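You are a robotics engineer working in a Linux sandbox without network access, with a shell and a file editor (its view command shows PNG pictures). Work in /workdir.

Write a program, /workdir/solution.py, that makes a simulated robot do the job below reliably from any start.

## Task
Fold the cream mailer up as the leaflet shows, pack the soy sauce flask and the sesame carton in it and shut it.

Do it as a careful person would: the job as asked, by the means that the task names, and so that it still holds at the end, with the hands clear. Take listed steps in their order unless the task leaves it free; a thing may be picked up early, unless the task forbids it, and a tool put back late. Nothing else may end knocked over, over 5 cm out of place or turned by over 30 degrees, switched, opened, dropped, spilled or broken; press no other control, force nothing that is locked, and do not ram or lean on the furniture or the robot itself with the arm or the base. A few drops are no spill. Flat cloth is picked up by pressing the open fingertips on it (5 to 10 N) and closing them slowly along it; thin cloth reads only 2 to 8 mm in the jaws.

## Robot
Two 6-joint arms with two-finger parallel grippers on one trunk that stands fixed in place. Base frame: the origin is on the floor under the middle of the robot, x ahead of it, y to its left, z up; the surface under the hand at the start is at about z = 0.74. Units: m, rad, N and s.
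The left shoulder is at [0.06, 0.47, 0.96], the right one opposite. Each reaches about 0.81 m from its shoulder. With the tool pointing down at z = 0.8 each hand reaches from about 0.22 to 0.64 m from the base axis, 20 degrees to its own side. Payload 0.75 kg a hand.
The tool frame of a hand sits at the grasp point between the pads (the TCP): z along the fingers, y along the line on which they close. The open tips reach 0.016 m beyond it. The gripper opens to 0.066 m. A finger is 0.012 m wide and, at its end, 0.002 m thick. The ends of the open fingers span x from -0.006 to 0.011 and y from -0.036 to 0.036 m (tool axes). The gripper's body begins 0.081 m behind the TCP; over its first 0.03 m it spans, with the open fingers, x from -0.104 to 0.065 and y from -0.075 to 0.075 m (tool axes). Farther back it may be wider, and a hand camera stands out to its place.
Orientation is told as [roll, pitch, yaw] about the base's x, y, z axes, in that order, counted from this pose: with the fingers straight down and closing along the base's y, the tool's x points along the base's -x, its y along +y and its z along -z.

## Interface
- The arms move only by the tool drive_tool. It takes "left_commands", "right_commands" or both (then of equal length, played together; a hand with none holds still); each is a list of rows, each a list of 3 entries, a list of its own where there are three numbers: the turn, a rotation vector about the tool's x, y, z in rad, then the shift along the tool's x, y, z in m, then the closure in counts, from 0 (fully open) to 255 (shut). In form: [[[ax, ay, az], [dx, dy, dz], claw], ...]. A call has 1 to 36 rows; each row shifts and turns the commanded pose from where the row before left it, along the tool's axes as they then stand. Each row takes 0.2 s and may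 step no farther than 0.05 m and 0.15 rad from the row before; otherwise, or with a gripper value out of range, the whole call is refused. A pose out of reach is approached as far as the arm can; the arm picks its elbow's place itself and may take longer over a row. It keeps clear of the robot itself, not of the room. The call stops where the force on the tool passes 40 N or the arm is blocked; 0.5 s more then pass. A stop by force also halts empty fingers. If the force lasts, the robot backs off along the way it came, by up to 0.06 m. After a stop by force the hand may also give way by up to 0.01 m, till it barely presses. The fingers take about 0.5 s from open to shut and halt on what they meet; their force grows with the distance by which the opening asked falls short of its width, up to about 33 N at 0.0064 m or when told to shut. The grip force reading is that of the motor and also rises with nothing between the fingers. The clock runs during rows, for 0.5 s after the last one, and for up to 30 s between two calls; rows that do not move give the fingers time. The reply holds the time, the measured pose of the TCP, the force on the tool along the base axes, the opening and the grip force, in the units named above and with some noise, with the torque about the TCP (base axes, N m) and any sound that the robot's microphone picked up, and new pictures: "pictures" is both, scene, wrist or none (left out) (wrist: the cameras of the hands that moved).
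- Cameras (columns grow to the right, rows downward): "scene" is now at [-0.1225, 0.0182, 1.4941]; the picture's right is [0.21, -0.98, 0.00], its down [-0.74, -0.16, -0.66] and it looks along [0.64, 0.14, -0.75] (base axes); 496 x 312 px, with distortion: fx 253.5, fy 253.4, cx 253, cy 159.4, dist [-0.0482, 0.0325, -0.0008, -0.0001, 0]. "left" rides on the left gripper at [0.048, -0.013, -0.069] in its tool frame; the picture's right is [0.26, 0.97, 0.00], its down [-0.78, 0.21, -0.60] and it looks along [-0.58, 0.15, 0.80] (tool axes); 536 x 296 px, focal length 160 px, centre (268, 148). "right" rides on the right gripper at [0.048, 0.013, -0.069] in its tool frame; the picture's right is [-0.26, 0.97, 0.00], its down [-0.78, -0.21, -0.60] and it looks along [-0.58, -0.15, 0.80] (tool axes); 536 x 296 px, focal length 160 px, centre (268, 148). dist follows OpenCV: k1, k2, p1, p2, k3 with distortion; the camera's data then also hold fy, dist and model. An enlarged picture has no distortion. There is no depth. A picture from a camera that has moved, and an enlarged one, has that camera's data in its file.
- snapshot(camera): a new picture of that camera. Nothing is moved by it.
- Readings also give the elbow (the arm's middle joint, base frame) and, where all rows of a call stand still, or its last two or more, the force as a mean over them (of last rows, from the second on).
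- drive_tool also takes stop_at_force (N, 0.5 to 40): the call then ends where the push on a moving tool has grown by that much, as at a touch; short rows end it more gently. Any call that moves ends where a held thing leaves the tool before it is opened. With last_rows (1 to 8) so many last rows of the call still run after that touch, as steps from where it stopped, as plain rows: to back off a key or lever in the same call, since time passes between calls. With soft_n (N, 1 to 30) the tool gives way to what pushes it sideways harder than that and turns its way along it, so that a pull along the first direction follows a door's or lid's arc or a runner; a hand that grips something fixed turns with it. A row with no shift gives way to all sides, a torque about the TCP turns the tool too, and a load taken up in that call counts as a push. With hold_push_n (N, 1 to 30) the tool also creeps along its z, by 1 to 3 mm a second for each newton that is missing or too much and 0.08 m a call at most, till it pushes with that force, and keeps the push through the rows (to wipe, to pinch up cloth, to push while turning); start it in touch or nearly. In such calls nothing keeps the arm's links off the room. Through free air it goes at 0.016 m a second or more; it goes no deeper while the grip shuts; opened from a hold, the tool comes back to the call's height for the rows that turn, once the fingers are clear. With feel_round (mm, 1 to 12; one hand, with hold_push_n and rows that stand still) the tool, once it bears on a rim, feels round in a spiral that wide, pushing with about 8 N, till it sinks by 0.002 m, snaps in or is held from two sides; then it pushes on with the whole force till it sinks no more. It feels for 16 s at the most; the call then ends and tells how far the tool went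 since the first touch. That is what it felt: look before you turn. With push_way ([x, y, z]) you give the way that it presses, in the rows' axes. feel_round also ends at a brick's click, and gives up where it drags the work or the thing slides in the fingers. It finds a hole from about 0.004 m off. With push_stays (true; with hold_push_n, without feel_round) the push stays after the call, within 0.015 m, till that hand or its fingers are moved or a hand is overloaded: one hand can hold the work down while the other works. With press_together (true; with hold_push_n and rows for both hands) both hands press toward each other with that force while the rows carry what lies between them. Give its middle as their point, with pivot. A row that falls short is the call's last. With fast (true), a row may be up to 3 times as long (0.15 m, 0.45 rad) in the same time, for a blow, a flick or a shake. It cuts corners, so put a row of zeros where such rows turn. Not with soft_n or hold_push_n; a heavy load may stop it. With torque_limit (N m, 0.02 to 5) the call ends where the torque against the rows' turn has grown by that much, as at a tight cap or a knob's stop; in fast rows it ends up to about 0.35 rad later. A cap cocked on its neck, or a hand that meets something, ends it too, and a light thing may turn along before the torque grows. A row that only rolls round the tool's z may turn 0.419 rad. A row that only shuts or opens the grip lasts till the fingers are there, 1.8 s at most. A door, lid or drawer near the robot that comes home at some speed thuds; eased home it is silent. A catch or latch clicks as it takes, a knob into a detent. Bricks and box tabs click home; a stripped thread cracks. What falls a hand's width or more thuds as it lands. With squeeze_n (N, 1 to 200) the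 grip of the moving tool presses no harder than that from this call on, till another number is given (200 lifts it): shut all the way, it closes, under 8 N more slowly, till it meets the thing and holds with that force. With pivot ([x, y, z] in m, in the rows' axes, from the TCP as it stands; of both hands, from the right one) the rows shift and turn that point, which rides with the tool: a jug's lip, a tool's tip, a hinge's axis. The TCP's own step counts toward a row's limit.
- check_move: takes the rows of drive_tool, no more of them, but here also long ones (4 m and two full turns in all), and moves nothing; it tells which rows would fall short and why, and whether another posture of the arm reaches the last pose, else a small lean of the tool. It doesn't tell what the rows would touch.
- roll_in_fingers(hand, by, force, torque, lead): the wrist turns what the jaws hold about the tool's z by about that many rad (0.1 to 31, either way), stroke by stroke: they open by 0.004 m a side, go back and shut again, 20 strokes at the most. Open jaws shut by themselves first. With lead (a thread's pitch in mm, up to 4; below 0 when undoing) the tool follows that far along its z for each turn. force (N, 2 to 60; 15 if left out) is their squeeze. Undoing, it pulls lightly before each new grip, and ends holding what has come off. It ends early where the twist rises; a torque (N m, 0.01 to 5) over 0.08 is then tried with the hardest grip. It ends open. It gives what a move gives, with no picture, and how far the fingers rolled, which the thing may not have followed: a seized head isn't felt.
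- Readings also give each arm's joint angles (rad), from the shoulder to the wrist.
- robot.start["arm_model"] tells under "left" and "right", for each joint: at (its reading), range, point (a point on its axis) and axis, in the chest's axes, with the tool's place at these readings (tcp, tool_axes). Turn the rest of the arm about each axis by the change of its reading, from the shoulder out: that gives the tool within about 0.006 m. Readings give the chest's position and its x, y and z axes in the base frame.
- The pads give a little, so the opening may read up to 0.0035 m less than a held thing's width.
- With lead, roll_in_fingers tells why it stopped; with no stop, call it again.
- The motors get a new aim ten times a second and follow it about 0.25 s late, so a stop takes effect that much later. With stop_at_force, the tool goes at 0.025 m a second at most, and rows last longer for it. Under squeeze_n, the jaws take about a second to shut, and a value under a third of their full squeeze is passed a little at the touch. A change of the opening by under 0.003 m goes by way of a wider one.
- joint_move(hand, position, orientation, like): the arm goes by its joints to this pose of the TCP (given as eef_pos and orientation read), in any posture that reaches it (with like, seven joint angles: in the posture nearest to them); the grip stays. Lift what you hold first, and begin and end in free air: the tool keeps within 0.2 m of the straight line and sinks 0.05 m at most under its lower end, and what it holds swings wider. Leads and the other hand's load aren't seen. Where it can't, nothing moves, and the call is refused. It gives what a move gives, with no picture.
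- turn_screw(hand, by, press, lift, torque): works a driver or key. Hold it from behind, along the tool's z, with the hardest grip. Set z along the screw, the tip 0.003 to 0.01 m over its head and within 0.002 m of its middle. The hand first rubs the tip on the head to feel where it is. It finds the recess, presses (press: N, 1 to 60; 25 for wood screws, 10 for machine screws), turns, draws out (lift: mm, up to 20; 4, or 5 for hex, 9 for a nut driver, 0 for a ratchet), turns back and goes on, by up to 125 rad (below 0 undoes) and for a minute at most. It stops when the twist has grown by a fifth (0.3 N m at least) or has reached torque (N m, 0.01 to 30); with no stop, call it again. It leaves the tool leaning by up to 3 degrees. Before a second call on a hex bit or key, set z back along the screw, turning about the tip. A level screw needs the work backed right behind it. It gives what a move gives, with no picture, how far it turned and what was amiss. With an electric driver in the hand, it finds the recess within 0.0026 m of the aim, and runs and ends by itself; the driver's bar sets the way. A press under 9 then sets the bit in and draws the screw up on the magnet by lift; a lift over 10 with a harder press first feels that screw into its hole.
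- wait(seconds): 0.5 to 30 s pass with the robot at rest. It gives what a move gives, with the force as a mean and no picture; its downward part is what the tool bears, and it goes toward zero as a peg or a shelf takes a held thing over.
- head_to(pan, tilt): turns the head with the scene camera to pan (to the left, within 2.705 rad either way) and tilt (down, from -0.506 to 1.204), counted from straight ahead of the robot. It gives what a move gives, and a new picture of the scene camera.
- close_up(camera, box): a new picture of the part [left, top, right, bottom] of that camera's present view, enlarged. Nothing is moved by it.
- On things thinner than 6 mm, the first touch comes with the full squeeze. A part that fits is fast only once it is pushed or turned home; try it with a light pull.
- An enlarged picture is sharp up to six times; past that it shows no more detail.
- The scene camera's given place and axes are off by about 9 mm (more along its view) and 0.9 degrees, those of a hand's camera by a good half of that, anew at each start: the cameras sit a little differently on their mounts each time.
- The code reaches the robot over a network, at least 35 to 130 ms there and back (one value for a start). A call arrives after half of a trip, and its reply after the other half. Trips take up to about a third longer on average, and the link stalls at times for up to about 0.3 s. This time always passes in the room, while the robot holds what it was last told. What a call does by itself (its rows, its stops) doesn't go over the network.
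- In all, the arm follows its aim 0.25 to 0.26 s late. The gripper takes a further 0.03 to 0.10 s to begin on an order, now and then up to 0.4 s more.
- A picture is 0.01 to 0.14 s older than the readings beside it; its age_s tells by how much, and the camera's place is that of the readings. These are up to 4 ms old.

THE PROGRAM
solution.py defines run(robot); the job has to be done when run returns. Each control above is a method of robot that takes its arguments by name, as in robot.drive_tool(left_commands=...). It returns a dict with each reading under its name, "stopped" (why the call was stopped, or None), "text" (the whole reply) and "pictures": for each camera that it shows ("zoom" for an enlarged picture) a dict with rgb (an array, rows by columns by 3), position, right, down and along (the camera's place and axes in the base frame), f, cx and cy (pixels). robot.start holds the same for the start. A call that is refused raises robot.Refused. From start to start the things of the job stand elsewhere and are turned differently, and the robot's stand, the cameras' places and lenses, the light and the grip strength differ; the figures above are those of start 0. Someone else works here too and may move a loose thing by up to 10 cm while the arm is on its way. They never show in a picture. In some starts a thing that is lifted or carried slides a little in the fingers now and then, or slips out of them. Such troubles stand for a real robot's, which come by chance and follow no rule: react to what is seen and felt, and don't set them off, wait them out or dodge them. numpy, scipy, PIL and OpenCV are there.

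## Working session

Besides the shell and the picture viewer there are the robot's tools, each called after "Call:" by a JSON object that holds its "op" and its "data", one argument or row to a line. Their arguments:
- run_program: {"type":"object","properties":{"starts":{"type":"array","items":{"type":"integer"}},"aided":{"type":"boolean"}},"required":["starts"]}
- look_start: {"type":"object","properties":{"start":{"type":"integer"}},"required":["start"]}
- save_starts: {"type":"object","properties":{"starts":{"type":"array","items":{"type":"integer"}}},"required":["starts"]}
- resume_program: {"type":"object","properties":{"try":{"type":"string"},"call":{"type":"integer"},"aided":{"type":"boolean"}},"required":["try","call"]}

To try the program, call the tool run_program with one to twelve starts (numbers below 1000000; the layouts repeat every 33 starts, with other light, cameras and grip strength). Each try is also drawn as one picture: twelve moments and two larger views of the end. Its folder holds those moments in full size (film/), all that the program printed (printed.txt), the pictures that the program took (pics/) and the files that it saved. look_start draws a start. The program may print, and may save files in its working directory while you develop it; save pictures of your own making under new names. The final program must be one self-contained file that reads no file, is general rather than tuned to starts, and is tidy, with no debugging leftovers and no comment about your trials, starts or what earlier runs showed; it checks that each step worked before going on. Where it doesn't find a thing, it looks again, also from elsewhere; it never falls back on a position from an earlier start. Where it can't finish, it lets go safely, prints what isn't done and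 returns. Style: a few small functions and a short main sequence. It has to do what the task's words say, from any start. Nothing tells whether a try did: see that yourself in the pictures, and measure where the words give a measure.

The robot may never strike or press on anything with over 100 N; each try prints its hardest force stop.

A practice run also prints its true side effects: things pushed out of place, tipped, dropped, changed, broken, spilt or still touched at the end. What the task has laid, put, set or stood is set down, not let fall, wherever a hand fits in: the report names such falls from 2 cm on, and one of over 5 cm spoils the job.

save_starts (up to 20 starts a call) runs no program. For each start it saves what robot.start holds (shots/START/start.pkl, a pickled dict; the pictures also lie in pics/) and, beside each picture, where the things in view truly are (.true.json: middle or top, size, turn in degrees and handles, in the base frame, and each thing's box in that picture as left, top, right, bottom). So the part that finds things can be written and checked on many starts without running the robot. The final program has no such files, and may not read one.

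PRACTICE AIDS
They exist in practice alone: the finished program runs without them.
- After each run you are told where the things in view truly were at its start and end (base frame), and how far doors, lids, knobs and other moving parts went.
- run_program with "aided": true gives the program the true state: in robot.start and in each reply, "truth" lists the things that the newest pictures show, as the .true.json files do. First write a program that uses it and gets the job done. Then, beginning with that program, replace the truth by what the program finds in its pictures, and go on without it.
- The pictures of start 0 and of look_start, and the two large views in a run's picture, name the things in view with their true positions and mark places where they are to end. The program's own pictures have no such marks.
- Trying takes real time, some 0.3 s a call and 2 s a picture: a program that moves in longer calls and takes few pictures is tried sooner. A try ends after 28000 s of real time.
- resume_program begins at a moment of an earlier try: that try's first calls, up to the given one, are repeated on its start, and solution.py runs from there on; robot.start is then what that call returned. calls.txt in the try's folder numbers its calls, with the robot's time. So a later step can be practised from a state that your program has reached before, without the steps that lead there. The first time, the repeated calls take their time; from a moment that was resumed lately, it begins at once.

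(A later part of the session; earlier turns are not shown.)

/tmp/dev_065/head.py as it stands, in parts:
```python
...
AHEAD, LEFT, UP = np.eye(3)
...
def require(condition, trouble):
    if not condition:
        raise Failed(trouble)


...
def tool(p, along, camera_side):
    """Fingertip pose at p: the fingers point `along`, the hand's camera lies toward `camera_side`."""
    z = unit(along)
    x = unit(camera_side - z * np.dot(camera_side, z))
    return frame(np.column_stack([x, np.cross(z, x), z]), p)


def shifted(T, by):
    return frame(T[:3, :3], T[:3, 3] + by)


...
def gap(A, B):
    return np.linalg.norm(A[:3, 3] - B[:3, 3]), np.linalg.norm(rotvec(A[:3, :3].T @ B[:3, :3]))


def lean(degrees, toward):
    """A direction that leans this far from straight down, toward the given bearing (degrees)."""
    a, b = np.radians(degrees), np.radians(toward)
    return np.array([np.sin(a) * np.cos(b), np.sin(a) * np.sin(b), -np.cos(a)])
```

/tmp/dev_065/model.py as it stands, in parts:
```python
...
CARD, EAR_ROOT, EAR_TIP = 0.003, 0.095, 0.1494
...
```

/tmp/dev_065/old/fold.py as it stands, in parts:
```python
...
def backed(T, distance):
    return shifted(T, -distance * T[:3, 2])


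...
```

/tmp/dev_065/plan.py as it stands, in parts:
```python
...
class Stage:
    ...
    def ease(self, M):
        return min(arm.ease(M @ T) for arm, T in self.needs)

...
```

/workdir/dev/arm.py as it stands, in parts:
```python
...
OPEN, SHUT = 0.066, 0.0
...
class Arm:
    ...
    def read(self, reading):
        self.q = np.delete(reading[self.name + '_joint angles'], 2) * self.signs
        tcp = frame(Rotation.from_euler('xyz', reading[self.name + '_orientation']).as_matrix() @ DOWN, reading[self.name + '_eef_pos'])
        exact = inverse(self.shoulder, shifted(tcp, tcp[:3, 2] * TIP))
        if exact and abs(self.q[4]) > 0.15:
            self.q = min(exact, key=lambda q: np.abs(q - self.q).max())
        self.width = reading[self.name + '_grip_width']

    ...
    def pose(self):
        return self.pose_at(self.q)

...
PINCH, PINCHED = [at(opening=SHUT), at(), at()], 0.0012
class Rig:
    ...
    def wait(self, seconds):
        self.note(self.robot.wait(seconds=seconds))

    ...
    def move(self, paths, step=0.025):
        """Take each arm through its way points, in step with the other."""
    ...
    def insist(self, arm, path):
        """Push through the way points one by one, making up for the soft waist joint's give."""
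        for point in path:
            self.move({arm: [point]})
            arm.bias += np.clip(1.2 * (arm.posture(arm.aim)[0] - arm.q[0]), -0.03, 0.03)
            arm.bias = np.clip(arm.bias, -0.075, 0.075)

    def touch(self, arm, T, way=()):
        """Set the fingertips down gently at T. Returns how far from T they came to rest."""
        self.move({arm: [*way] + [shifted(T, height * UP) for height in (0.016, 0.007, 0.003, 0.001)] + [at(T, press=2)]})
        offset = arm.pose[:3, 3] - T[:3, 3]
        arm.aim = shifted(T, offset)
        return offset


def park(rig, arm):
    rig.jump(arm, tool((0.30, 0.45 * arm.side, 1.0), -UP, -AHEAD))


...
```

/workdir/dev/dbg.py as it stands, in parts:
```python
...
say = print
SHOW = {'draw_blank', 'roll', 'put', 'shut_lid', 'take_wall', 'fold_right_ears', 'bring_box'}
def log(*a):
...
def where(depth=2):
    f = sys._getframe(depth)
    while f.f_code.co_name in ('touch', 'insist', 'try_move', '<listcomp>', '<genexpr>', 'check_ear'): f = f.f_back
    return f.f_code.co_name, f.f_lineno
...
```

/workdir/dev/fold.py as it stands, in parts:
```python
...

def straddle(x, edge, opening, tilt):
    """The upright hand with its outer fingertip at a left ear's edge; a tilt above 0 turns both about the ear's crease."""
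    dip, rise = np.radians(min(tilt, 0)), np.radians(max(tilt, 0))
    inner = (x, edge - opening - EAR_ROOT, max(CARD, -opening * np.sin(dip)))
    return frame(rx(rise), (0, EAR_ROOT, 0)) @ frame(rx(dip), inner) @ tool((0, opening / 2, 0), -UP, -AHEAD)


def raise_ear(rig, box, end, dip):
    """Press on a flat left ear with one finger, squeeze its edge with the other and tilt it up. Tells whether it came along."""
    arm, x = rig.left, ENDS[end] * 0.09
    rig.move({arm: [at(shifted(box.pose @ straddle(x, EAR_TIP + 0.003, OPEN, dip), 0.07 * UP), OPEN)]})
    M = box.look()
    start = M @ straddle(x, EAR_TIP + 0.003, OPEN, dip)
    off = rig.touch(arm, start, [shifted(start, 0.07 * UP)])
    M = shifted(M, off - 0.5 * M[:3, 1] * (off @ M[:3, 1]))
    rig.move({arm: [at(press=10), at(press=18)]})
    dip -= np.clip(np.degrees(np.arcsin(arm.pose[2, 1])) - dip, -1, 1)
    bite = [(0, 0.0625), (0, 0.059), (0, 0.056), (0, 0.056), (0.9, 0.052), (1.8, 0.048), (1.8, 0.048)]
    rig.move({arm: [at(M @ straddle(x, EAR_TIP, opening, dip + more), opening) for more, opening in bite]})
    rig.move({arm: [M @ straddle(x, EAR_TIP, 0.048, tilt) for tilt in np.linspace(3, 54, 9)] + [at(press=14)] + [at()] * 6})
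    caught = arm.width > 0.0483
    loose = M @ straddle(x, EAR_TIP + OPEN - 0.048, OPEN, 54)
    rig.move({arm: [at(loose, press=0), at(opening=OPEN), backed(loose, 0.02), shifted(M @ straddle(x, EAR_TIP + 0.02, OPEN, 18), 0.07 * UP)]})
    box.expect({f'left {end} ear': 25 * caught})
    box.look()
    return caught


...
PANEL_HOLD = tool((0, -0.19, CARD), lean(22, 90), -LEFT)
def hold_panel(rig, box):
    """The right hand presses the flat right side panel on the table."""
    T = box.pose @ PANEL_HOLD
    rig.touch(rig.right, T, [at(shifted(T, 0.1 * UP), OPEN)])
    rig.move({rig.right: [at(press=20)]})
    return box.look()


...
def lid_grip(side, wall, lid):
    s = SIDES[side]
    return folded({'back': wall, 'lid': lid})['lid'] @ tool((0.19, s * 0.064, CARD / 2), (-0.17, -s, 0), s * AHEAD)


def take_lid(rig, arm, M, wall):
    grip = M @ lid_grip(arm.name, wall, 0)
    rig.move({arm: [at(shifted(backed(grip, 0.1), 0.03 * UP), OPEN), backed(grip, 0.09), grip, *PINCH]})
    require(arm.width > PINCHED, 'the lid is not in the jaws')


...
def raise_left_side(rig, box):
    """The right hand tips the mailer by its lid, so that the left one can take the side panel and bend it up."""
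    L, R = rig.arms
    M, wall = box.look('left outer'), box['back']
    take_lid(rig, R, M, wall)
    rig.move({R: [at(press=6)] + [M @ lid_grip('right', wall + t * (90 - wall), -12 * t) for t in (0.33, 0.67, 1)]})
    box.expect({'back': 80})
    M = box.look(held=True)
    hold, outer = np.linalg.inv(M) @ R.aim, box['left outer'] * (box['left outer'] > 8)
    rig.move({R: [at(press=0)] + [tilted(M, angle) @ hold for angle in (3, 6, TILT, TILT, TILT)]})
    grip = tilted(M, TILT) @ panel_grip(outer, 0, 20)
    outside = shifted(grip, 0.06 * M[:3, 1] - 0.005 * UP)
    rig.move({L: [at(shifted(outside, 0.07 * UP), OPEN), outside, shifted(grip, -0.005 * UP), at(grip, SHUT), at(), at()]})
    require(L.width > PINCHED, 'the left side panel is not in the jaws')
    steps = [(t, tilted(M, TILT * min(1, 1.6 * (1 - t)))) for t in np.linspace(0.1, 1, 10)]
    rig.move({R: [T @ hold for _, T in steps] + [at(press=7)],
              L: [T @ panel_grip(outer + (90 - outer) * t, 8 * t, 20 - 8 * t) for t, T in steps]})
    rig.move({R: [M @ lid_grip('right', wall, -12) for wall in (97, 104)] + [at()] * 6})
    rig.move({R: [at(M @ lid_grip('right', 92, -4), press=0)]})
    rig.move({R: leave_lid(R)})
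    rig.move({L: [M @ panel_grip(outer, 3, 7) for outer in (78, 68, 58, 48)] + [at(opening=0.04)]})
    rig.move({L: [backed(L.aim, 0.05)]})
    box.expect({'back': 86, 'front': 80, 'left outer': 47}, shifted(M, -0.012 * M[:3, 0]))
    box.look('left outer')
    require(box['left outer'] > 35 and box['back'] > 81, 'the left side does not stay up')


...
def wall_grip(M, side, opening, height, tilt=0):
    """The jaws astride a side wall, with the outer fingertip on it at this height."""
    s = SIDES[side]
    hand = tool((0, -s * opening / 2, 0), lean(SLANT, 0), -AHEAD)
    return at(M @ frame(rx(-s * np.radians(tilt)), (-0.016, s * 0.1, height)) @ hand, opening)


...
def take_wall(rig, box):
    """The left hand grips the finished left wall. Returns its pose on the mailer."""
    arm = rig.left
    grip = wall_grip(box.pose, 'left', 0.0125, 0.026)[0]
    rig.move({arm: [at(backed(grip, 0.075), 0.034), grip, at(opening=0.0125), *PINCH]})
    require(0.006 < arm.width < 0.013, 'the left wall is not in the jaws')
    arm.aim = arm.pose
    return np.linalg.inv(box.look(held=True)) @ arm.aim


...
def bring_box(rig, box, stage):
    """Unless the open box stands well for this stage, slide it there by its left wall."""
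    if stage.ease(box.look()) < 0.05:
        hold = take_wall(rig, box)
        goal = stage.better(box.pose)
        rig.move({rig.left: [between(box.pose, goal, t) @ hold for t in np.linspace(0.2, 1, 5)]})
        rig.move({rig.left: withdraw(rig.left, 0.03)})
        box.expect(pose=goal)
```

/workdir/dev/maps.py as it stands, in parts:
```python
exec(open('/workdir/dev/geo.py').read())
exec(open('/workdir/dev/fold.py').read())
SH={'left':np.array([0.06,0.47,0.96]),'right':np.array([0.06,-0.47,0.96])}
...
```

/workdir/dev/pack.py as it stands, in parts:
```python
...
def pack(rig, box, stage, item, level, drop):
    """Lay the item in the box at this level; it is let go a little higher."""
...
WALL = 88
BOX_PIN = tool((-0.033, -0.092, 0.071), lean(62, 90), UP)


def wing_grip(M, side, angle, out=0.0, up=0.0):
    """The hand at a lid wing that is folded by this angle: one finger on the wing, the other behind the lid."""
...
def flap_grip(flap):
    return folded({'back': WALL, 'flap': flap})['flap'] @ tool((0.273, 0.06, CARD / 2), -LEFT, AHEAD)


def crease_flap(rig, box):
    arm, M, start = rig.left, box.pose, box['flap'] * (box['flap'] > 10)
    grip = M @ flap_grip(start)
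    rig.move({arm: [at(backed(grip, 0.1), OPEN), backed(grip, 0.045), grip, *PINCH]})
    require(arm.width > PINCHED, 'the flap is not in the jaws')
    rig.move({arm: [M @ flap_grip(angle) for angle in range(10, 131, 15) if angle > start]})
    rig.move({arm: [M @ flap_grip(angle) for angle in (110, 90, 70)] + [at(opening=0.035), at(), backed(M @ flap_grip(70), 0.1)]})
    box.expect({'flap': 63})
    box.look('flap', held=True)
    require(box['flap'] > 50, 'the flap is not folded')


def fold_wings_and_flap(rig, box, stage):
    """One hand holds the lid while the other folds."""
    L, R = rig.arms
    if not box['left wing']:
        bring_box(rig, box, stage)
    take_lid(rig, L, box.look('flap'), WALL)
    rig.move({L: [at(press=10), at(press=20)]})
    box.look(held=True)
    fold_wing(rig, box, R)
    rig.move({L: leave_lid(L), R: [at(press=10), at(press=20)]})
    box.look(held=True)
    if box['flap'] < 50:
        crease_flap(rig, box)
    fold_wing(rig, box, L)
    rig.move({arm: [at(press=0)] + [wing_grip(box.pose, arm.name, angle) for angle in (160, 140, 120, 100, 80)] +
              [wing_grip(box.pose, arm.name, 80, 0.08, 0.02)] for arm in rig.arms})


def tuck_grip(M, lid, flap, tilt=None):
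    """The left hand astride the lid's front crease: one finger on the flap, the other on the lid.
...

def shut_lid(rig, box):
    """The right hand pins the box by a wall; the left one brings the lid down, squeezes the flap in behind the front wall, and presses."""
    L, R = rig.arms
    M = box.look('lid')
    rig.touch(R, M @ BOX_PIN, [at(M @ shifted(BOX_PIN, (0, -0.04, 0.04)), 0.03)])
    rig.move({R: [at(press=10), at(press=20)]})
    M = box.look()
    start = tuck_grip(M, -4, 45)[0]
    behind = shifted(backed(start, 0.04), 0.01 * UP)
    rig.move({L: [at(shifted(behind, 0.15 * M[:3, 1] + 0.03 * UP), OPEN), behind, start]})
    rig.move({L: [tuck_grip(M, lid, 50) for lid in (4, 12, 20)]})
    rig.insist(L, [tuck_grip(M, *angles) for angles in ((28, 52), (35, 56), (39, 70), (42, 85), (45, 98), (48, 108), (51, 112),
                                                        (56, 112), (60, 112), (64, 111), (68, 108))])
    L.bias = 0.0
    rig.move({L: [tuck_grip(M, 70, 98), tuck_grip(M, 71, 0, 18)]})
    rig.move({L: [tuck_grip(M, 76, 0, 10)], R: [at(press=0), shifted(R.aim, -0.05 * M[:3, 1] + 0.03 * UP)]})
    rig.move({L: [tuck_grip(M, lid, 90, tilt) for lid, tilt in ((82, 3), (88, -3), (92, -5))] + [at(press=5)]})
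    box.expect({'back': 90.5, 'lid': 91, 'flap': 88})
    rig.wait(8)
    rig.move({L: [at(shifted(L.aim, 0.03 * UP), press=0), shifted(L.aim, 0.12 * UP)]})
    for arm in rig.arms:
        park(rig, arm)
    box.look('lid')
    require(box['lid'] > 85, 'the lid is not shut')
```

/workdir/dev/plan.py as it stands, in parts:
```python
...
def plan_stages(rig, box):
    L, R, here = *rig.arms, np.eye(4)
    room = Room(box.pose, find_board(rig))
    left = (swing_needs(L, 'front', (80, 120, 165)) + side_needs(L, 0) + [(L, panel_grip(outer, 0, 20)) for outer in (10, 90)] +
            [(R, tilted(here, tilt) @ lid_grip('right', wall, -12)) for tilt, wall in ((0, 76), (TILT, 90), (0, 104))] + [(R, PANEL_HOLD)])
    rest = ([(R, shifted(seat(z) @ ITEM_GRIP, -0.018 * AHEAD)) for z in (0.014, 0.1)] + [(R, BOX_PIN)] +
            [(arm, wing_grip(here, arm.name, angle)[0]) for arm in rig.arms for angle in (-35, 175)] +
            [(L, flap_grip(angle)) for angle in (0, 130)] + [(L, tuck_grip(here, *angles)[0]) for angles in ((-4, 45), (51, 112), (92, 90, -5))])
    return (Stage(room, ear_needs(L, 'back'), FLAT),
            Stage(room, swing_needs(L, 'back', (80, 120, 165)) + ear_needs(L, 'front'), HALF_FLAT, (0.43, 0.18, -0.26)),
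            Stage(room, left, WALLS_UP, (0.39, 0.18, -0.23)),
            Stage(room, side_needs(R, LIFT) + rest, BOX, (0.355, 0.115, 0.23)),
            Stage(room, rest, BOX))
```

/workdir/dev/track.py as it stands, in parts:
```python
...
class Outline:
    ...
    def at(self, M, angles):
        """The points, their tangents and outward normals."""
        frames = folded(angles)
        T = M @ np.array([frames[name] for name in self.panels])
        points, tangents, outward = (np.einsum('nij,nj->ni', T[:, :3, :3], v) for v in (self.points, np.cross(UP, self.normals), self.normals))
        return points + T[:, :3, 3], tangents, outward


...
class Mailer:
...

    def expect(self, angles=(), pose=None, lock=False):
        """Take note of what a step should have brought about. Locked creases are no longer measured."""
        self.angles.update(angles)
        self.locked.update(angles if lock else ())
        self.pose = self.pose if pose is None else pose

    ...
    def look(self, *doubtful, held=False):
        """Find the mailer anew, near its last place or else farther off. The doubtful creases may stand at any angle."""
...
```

```bash
cd /workdir && python3 - <<'E'
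def sub(path, pairs):
    s=open(path).read()
    for a,b in pairs:
        assert s.count(a)==1,(path,a,s.count(a)); s=s.replace(a,b)
    open(path,'w').write(s)
sub('dev/fold.py',[
('''def straddle(x, edge''','''def hover(rig, box, arm, place, opening):
    """Bring the hand to this place by the mailer, and follow the mailer if it was moved meanwhile. Returns the mailer's pose."""
    for _ in range(3):
        M = box.pose
        rig.move({arm: [at(M @ place, opening)]})
        if gap(M, box.look())[0] < 0.005:
            break
    return box.pose


def straddle(x, edge'''),
('''    rig.move({arm: [at(shifted(box.pose @ straddle(x, EAR_TIP + 0.003, OPEN, dip), 0.07 * UP), OPEN)]})
    M = box.look()
    start = M @ straddle(x, EAR_TIP + 0.003, OPEN, dip)
    off = rig.touch(arm, start, [shifted(start, 0.07 * UP)])
''','''    start = straddle(x, EAR_TIP + 0.003, OPEN, dip)
    M = hover(rig, box, arm, shifted(start, 0.07 * UP), OPEN)
    off = rig.touch(arm, M @ start, [M @ shifted(start, 0.07 * UP)])
'''),
('''    T = box.pose @ PANEL_HOLD
    rig.touch(rig.right, T, [at(shifted(T, 0.1 * UP), OPEN)])
''','''    rig.touch(rig.right, hover(rig, box, rig.right, shifted(PANEL_HOLD, 0.1 * UP), OPEN) @ PANEL_HOLD)
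'''),
('''def take_lid(rig, arm, M, wall):
    grip = M @ lid_grip(arm.name, wall, 0)
    rig.move({arm: [at(shifted(backed(grip, 0.1), 0.03 * UP), OPEN), backed(grip, 0.09), grip, *PINCH]})
    require(arm.width > PINCHED, 'the lid is not in the jaws')
''','''def take_lid(rig, box, arm, wall):
    """Pinch the lid from the side, over its wing. Returns the mailer's pose."""
    grip = lid_grip(arm.name, wall, 0)
    M = hover(rig, box, arm, shifted(backed(grip, 0.11), 0.03 * UP), OPEN)
    rig.move({arm: [M @ backed(grip, 0.09), M @ grip, *PINCH]})
    require(arm.width > PINCHED, 'the lid is not in the jaws')
    return M
'''),
('''    M, wall = box.look('left outer'), box['back']
    take_lid(rig, R, M, wall)
''','''    box.look('left outer')
    wall = box['back']
    M = take_lid(rig, box, R, wall)
'''),
('''    grip = wall_grip(box.pose, 'left', 0.0125, 0.026)[0]
    rig.move({arm: [at(backed(grip, 0.075), 0.034), grip, at(opening=0.0125), *PINCH]})
''','''    grip = wall_grip(np.eye(4), 'left', 0.0125, 0.026)[0]
    M = hover(rig, box, arm, backed(grip, 0.075), 0.034)
    rig.move({arm: [M @ grip, at(opening=0.0125), *PINCH]})
'''),
("stage.ease(box.look()) < 0.05","stage.ease(box.look()) < 0.07"),
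("box['left outer'] * (box['left outer'] > 8)","box.bend('left outer')"),
])
sub('dev/track.py',[('''    def expect(self''','''    def bend(self, crease):
        """The crease's angle, or 0 where that is too small to be told from flat."""
        return self[crease] * (self[crease] > 9)

    def expect(self''')])
s=open('dev/pack.py').read()
s=s[:s.index('def shut_lid(')]+'''def tuck_entry(lid):
    """The left hand's way round the lid's edge, to where it stands astride the front crease."""
    start = tuck_grip(np.eye(4), 1.1 * lid - 4 if lid < 0 else 0.9 * lid - 4, 45)[0]
    behind = shifted(backed(start, 0.04), 0.01 * UP)
    return [shifted(behind, (0, 0.15, 0.03)), behind, start]


def tuck_flap(rig, box):
    """Bring the lid down, squeezing the flap in behind the front wall. A lid that came down too far with the flap outside is first raised."""
    arm, M, lid = rig.left, box.pose, box.bend('lid')
    rig.move({arm: [at(M @ T, OPEN) for T in tuck_entry(lid)]})
    rig.insist(arm, [tuck_grip(M, *angles) for angles in TUCK if angles[0] > (lid if lid > 62 else min(lid, 38))])
    arm.bias = 0.0
    rig.move({arm: [tuck_grip(M, 70, 98), tuck_grip(M, 71, 0, 18)]})


def shut_lid(rig, box):
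    """The right hand pins the box by a wall while the left one tucks the flap in; then that hand presses the lid home."""
    L, R = rig.arms
    box.look('lid')
    rig.touch(R, hover(rig, box, R, shifted(BOX_PIN, (0, -0.04, 0.04)), 0.03) @ BOX_PIN)
    rig.move({R: [at(press=10), at(press=20)]})
    M = box.look()
    tuck_flap(rig, box)
    rig.move({L: [tuck_grip(M, 76, 0, 10)], R: [at(press=0), shifted(R.aim, -0.05 * M[:3, 1] + 0.03 * UP)]})
    rig.move({L: [tuck_grip(M, lid, 90, tilt) for lid, tilt in ((82, 3), (88, -3), (92, -5))] + [at(press=5)]})
    box.expect({'back': 90.5, 'lid': 91, 'flap': 88})
    rig.wait(8)
    rig.move({L: [at(shifted(L.aim, 0.03 * UP), press=0), shifted(L.aim, 0.12 * UP)]})
    for arm in rig.arms:
        park(rig, arm)
    box.look('lid')
    require(box['lid'] > 85, 'the lid is not shut')
'''
s=s.replace("1.1 * lid - 4 if lid < 0 else 0.9 * lid - 4","0.9 * lid - 4")
open('dev/pack.py','w').write(s)
sub('dev/pack.py',[
("    take_lid(rig, L, box.look('flap'), WALL)\n","    box.look('flap')\n    take_lid(rig, box, L, WALL)\n"),
("box['flap'] * (box['flap'] > 10)","box.bend('flap')"),
("BOX_PIN = tool((-0.033, -0.092, 0.071), lean(62, 90), UP)\n","""BOX_PIN = tool((-0.033, -0.092, 0.071), lean(62, 90), UP)
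TUCK = ((4, 50), (12, 50), (20, 50), (28, 52), (35, 56), (39, 70), (42, 85),      # the angles of the lid and the flap
        (45, 98), (48, 108), (51, 112), (56, 112), (60, 112), (64, 111), (68, 108))
"""),
])
sub('dev/plan.py',[("[(L, flap_grip(angle)) for angle in (0, 130)] + [(L, tuck_grip(here, *angles)[0]) for angles in ((-4, 45), (51, 112), (92, 90, -5))])",
"[(L, flap_grip(angle)) for angle in (0, 130)] + [(L, T) for T in tuck_entry(0)] +\n            [(L, tuck_grip(here, *angles)[0]) for angles in ((51, 112), (92, 90, -5))])")])
sub('dev/dbg.py',[("'<genexpr>', 'check_ear')","'<genexpr>', 'check_ear', 'hover')"),("'shut_lid', 'take_wall'","'shut_lid', 'tuck_flap', 'take_wall'")])
E
./build.sh; export OMP_NUM_THREADS=1; (python3 dev/dry.py 0 1 2 3 4 5 6 7 8 9 > /tmp/d1.txt 2>&1 &  python3 dev/dry.py 10 11 12 13 14 15 16 17 18 19 > /tmp/d2.txt 2>&1; wait); cut -c1-200 /tmp/d1.txt /tmp/d2.txt
```

```text
== 0  430,180,-14 e0.32 c26  390,180,-13 e0.21 c22  355,115,13 e0.19 c44  366,148,32 e0.17 c10  grip tilt 0 e0.55  grip tilt 0 e0.64 least [(np.float64(0.13), 'put'), (np.float64(0.18), 'draw_blank'),
== 1  430,180,-14 e0.32 c92  390,180,-13 e0.21 c109  355,115,13 e0.19 c79  358,172,2 e0.17 c17  grip tilt 0 e0.66  grip tilt 0 e0.67 least [(np.float64(0.13), 'put'), (np.float64(0.18), 'raise_ear'), 
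== 2  430,180,-14 e0.32 c65  390,180,-13 e0.21 c70  355,115,13 e0.19 c52  grip tilt 0 e0.63  grip tilt 0 e0.54 least [(np.float64(0.13), 'put'), (np.float64(0.19), 'roll'), (np.float64(0.2), 'raise_ea
== 3  430,180,-14 e0.32 c122  390,180,-13 e0.21 c150  355,115,13 e0.19 c137  grip tilt 0 e0.76  grip tilt 0 e0.75 least [(np.float64(0.13), 'put'), (np.float64(0.16), 'take_ear'), (np.float64(0.19), '
== 4  430,180,-14 e0.32 c53  390,180,-13 e0.21 c63  355,115,13 e0.19 c60  grip tilt 0 e0.64  grip tilt 0 e0.77 least [(np.float64(0.13), 'put'), (np.float64(0.19), 'roll'), (np.float64(0.2), 'roll_lef
== 5  443,230,-14 e0.29 c16  372,203,-16 e0.19 c16  355,115,13 e0.19 c40  grip tilt 0 e0.48  grip tilt 0 e0.71 least [(np.float64(0.13), 'put'), (np.float64(0.14), 'roll'), (np.float64(0.14), 'roll_le
== 6  430,180,-14 e0.32 c24  390,183,-13 e0.20 c17  355,115,13 e0.19 c50  grip tilt 0 e0.59  grip tilt 0 e0.82 least [(np.float64(0.13), 'put'), (np.float64(0.19), 'roll'), (np.float64(0.2), 'roll_lef
!! near soy sauce flask roll
== 7  430,180,-14 e0.32 c126  390,180,-13 e0.21 c121  355,115,13 e0.19 c114  316,224,-8 e0.17 c10  grip tilt 0 e0.87  grip tilt 0 e0.84 least [(np.float64(0.13), 'put'), (np.float64(0.17), 'take_ear')
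== 8  430,180,-14 e0.32 c122  390,180,-13 e0.21 c139  355,115,13 e0.19 c110  grip tilt 0 e0.73  grip tilt 0 e0.55 least [(np.float64(0.11), 'raise_ear'), (np.float64(0.13), 'put'), (np.float64(0.17), 
== 9  477,182,-13 e0.20 c14  415,174,-13 e0.16 c11  407,69,12 e0.18 c8  457,304,30 e0.15 c9  grip tilt 11 e0.36  grip tilt 0 e0.56 least [(np.float64(0.15), 'fold_ear'), (np.float64(0.15), 'raise_ear'
== 10  430,180,-14 e0.32 c43  390,180,-13 e0.21 c49  355,115,13 e0.19 c71  grip tilt 0 e0.70  grip tilt 0 e0.76 least [(np.float64(0.13), 'put'), (np.float64(0.17), 'raise_ear'), (np.float64(0.19), 'r
== 11  430,180,-14 e0.32 c99  390,180,-13 e0.21 c106  355,115,13 e0.19 c86  grip tilt 0 e0.80  grip tilt 0 e0.74 least [(np.float64(0.13), 'put'), (np.float64(0.18), 'raise_ear'), (np.float64(0.19), '
== 12  430,180,-14 e0.32 c105  390,180,-13 e0.21 c100  355,115,13 e0.19 c139  grip tilt 0 e0.73  grip tilt 0 e0.80 least [(np.float64(0.13), 'put'), (np.float64(0.18), 'raise_ear'), (np.float64(0.19),
== 13  430,180,-14 e0.32 c78  390,180,-13 e0.21 c73  355,115,13 e0.19 c80  332,249,-4 e0.16 c-7  grip tilt 0 e0.66  grip tilt 0 e0.53 least [(np.float64(0.13), 'put'), (np.float64(0.16), 'take_ear'), 
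== 14  430,180,-14 e0.32 c81  390,180,-13 e0.21 c105  355,115,13 e0.19 c158  270,133,-14 e0.17 c12  grip tilt 0 e0.73  grip tilt 0 e0.56 least [(np.float64(0.13), 'put'), (np.float64(0.17), 'take_ear'
== 15  430,180,-14 e0.32 c101  390,180,-13 e0.21 c93  355,115,13 e0.19 c105  grip tilt 0 e0.60  grip tilt 0 e0.65 least [(np.float64(0.13), 'put'), (np.float64(0.19), 'roll'), (np.float64(0.2), 'roll_
== 16  430,180,-14 e0.32 c87  390,180,-13 e0.21 c98  355,115,13 e0.19 c74  grip tilt 0 e0.63  grip tilt 0 e0.75 least [(np.float64(0.11), 'raise_ear'), (np.float64(0.13), 'put'), (np.float64(0.19), 'r
== 17  430,180,-14 e0.32 c77  390,180,-13 e0.21 c94  355,115,13 e0.19 c64  grip tilt 0 e0.82  grip tilt 0 e0.75 least [(np.float64(0.13), 'put'), (np.float64(0.18), 'raise_ear'), (np.float64(0.19), 'r
== 18  451,243,-16 e0.22 c16  377,259,-19 e0.13 c7  323,134,11 e0.18 c14  329,266,-4 e0.17 c9  grip tilt 0 e0.51  grip tilt -7 e0.45 least [(np.float64(0.11), 'roll'), (np.float64(0.11), 'roll_left_si
== 19  430,180,-14 e0.32 c42  390,180,-13 e0.21 c34  355,115,13 e0.19 c112  grip tilt 0 e0.60  grip tilt 0 e0.57 least [(np.float64(0.13), 'put'), (np.float64(0.19), 'roll'), (np.float64(0.2), 'roll_l
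```

```bash
cd /workdir; ls; cat build.sh; wc -l dev/*.py solution.py
```

```text
build.sh
dev
mont.py
p.sh
pics
runs
shots
solution.py
start0
v.py
#!/bin/bash
# ./build.sh [dbg.py]
cd /workdir/dev; cat head.py model.py vision.py track.py goods.py arm.py calib.py fold.py pack.py plan.py main.py "$@" > ../solution.py
  1205 dev/aided_056.py
    48 dev/an2.py
   290 dev/arm.py
    37 dev/base.py
     3 dev/blob.py
    80 dev/calib.py
   108 dev/dbg.py
    66 dev/dry.py
     8 dev/e1.py
    30 dev/e2.py
    30 dev/e3.py
    41 dev/fit0.py
   354 dev/fold.py
    62 dev/geo.py
    97 dev/goods.py
   106 dev/head.py
     3 dev/lib.py
    43 dev/main.py
    25 dev/maps.py
    76 dev/model.py
   182 dev/pack.py
    85 dev/plan.py
  1617 dev/sol_062_dbg.py
     5 dev/tools.py
   149 dev/track.py
    59 dev/tv.py
    95 dev/vision.py
    23 dev/w1.py
  1557 solution.py
  6484 total
```

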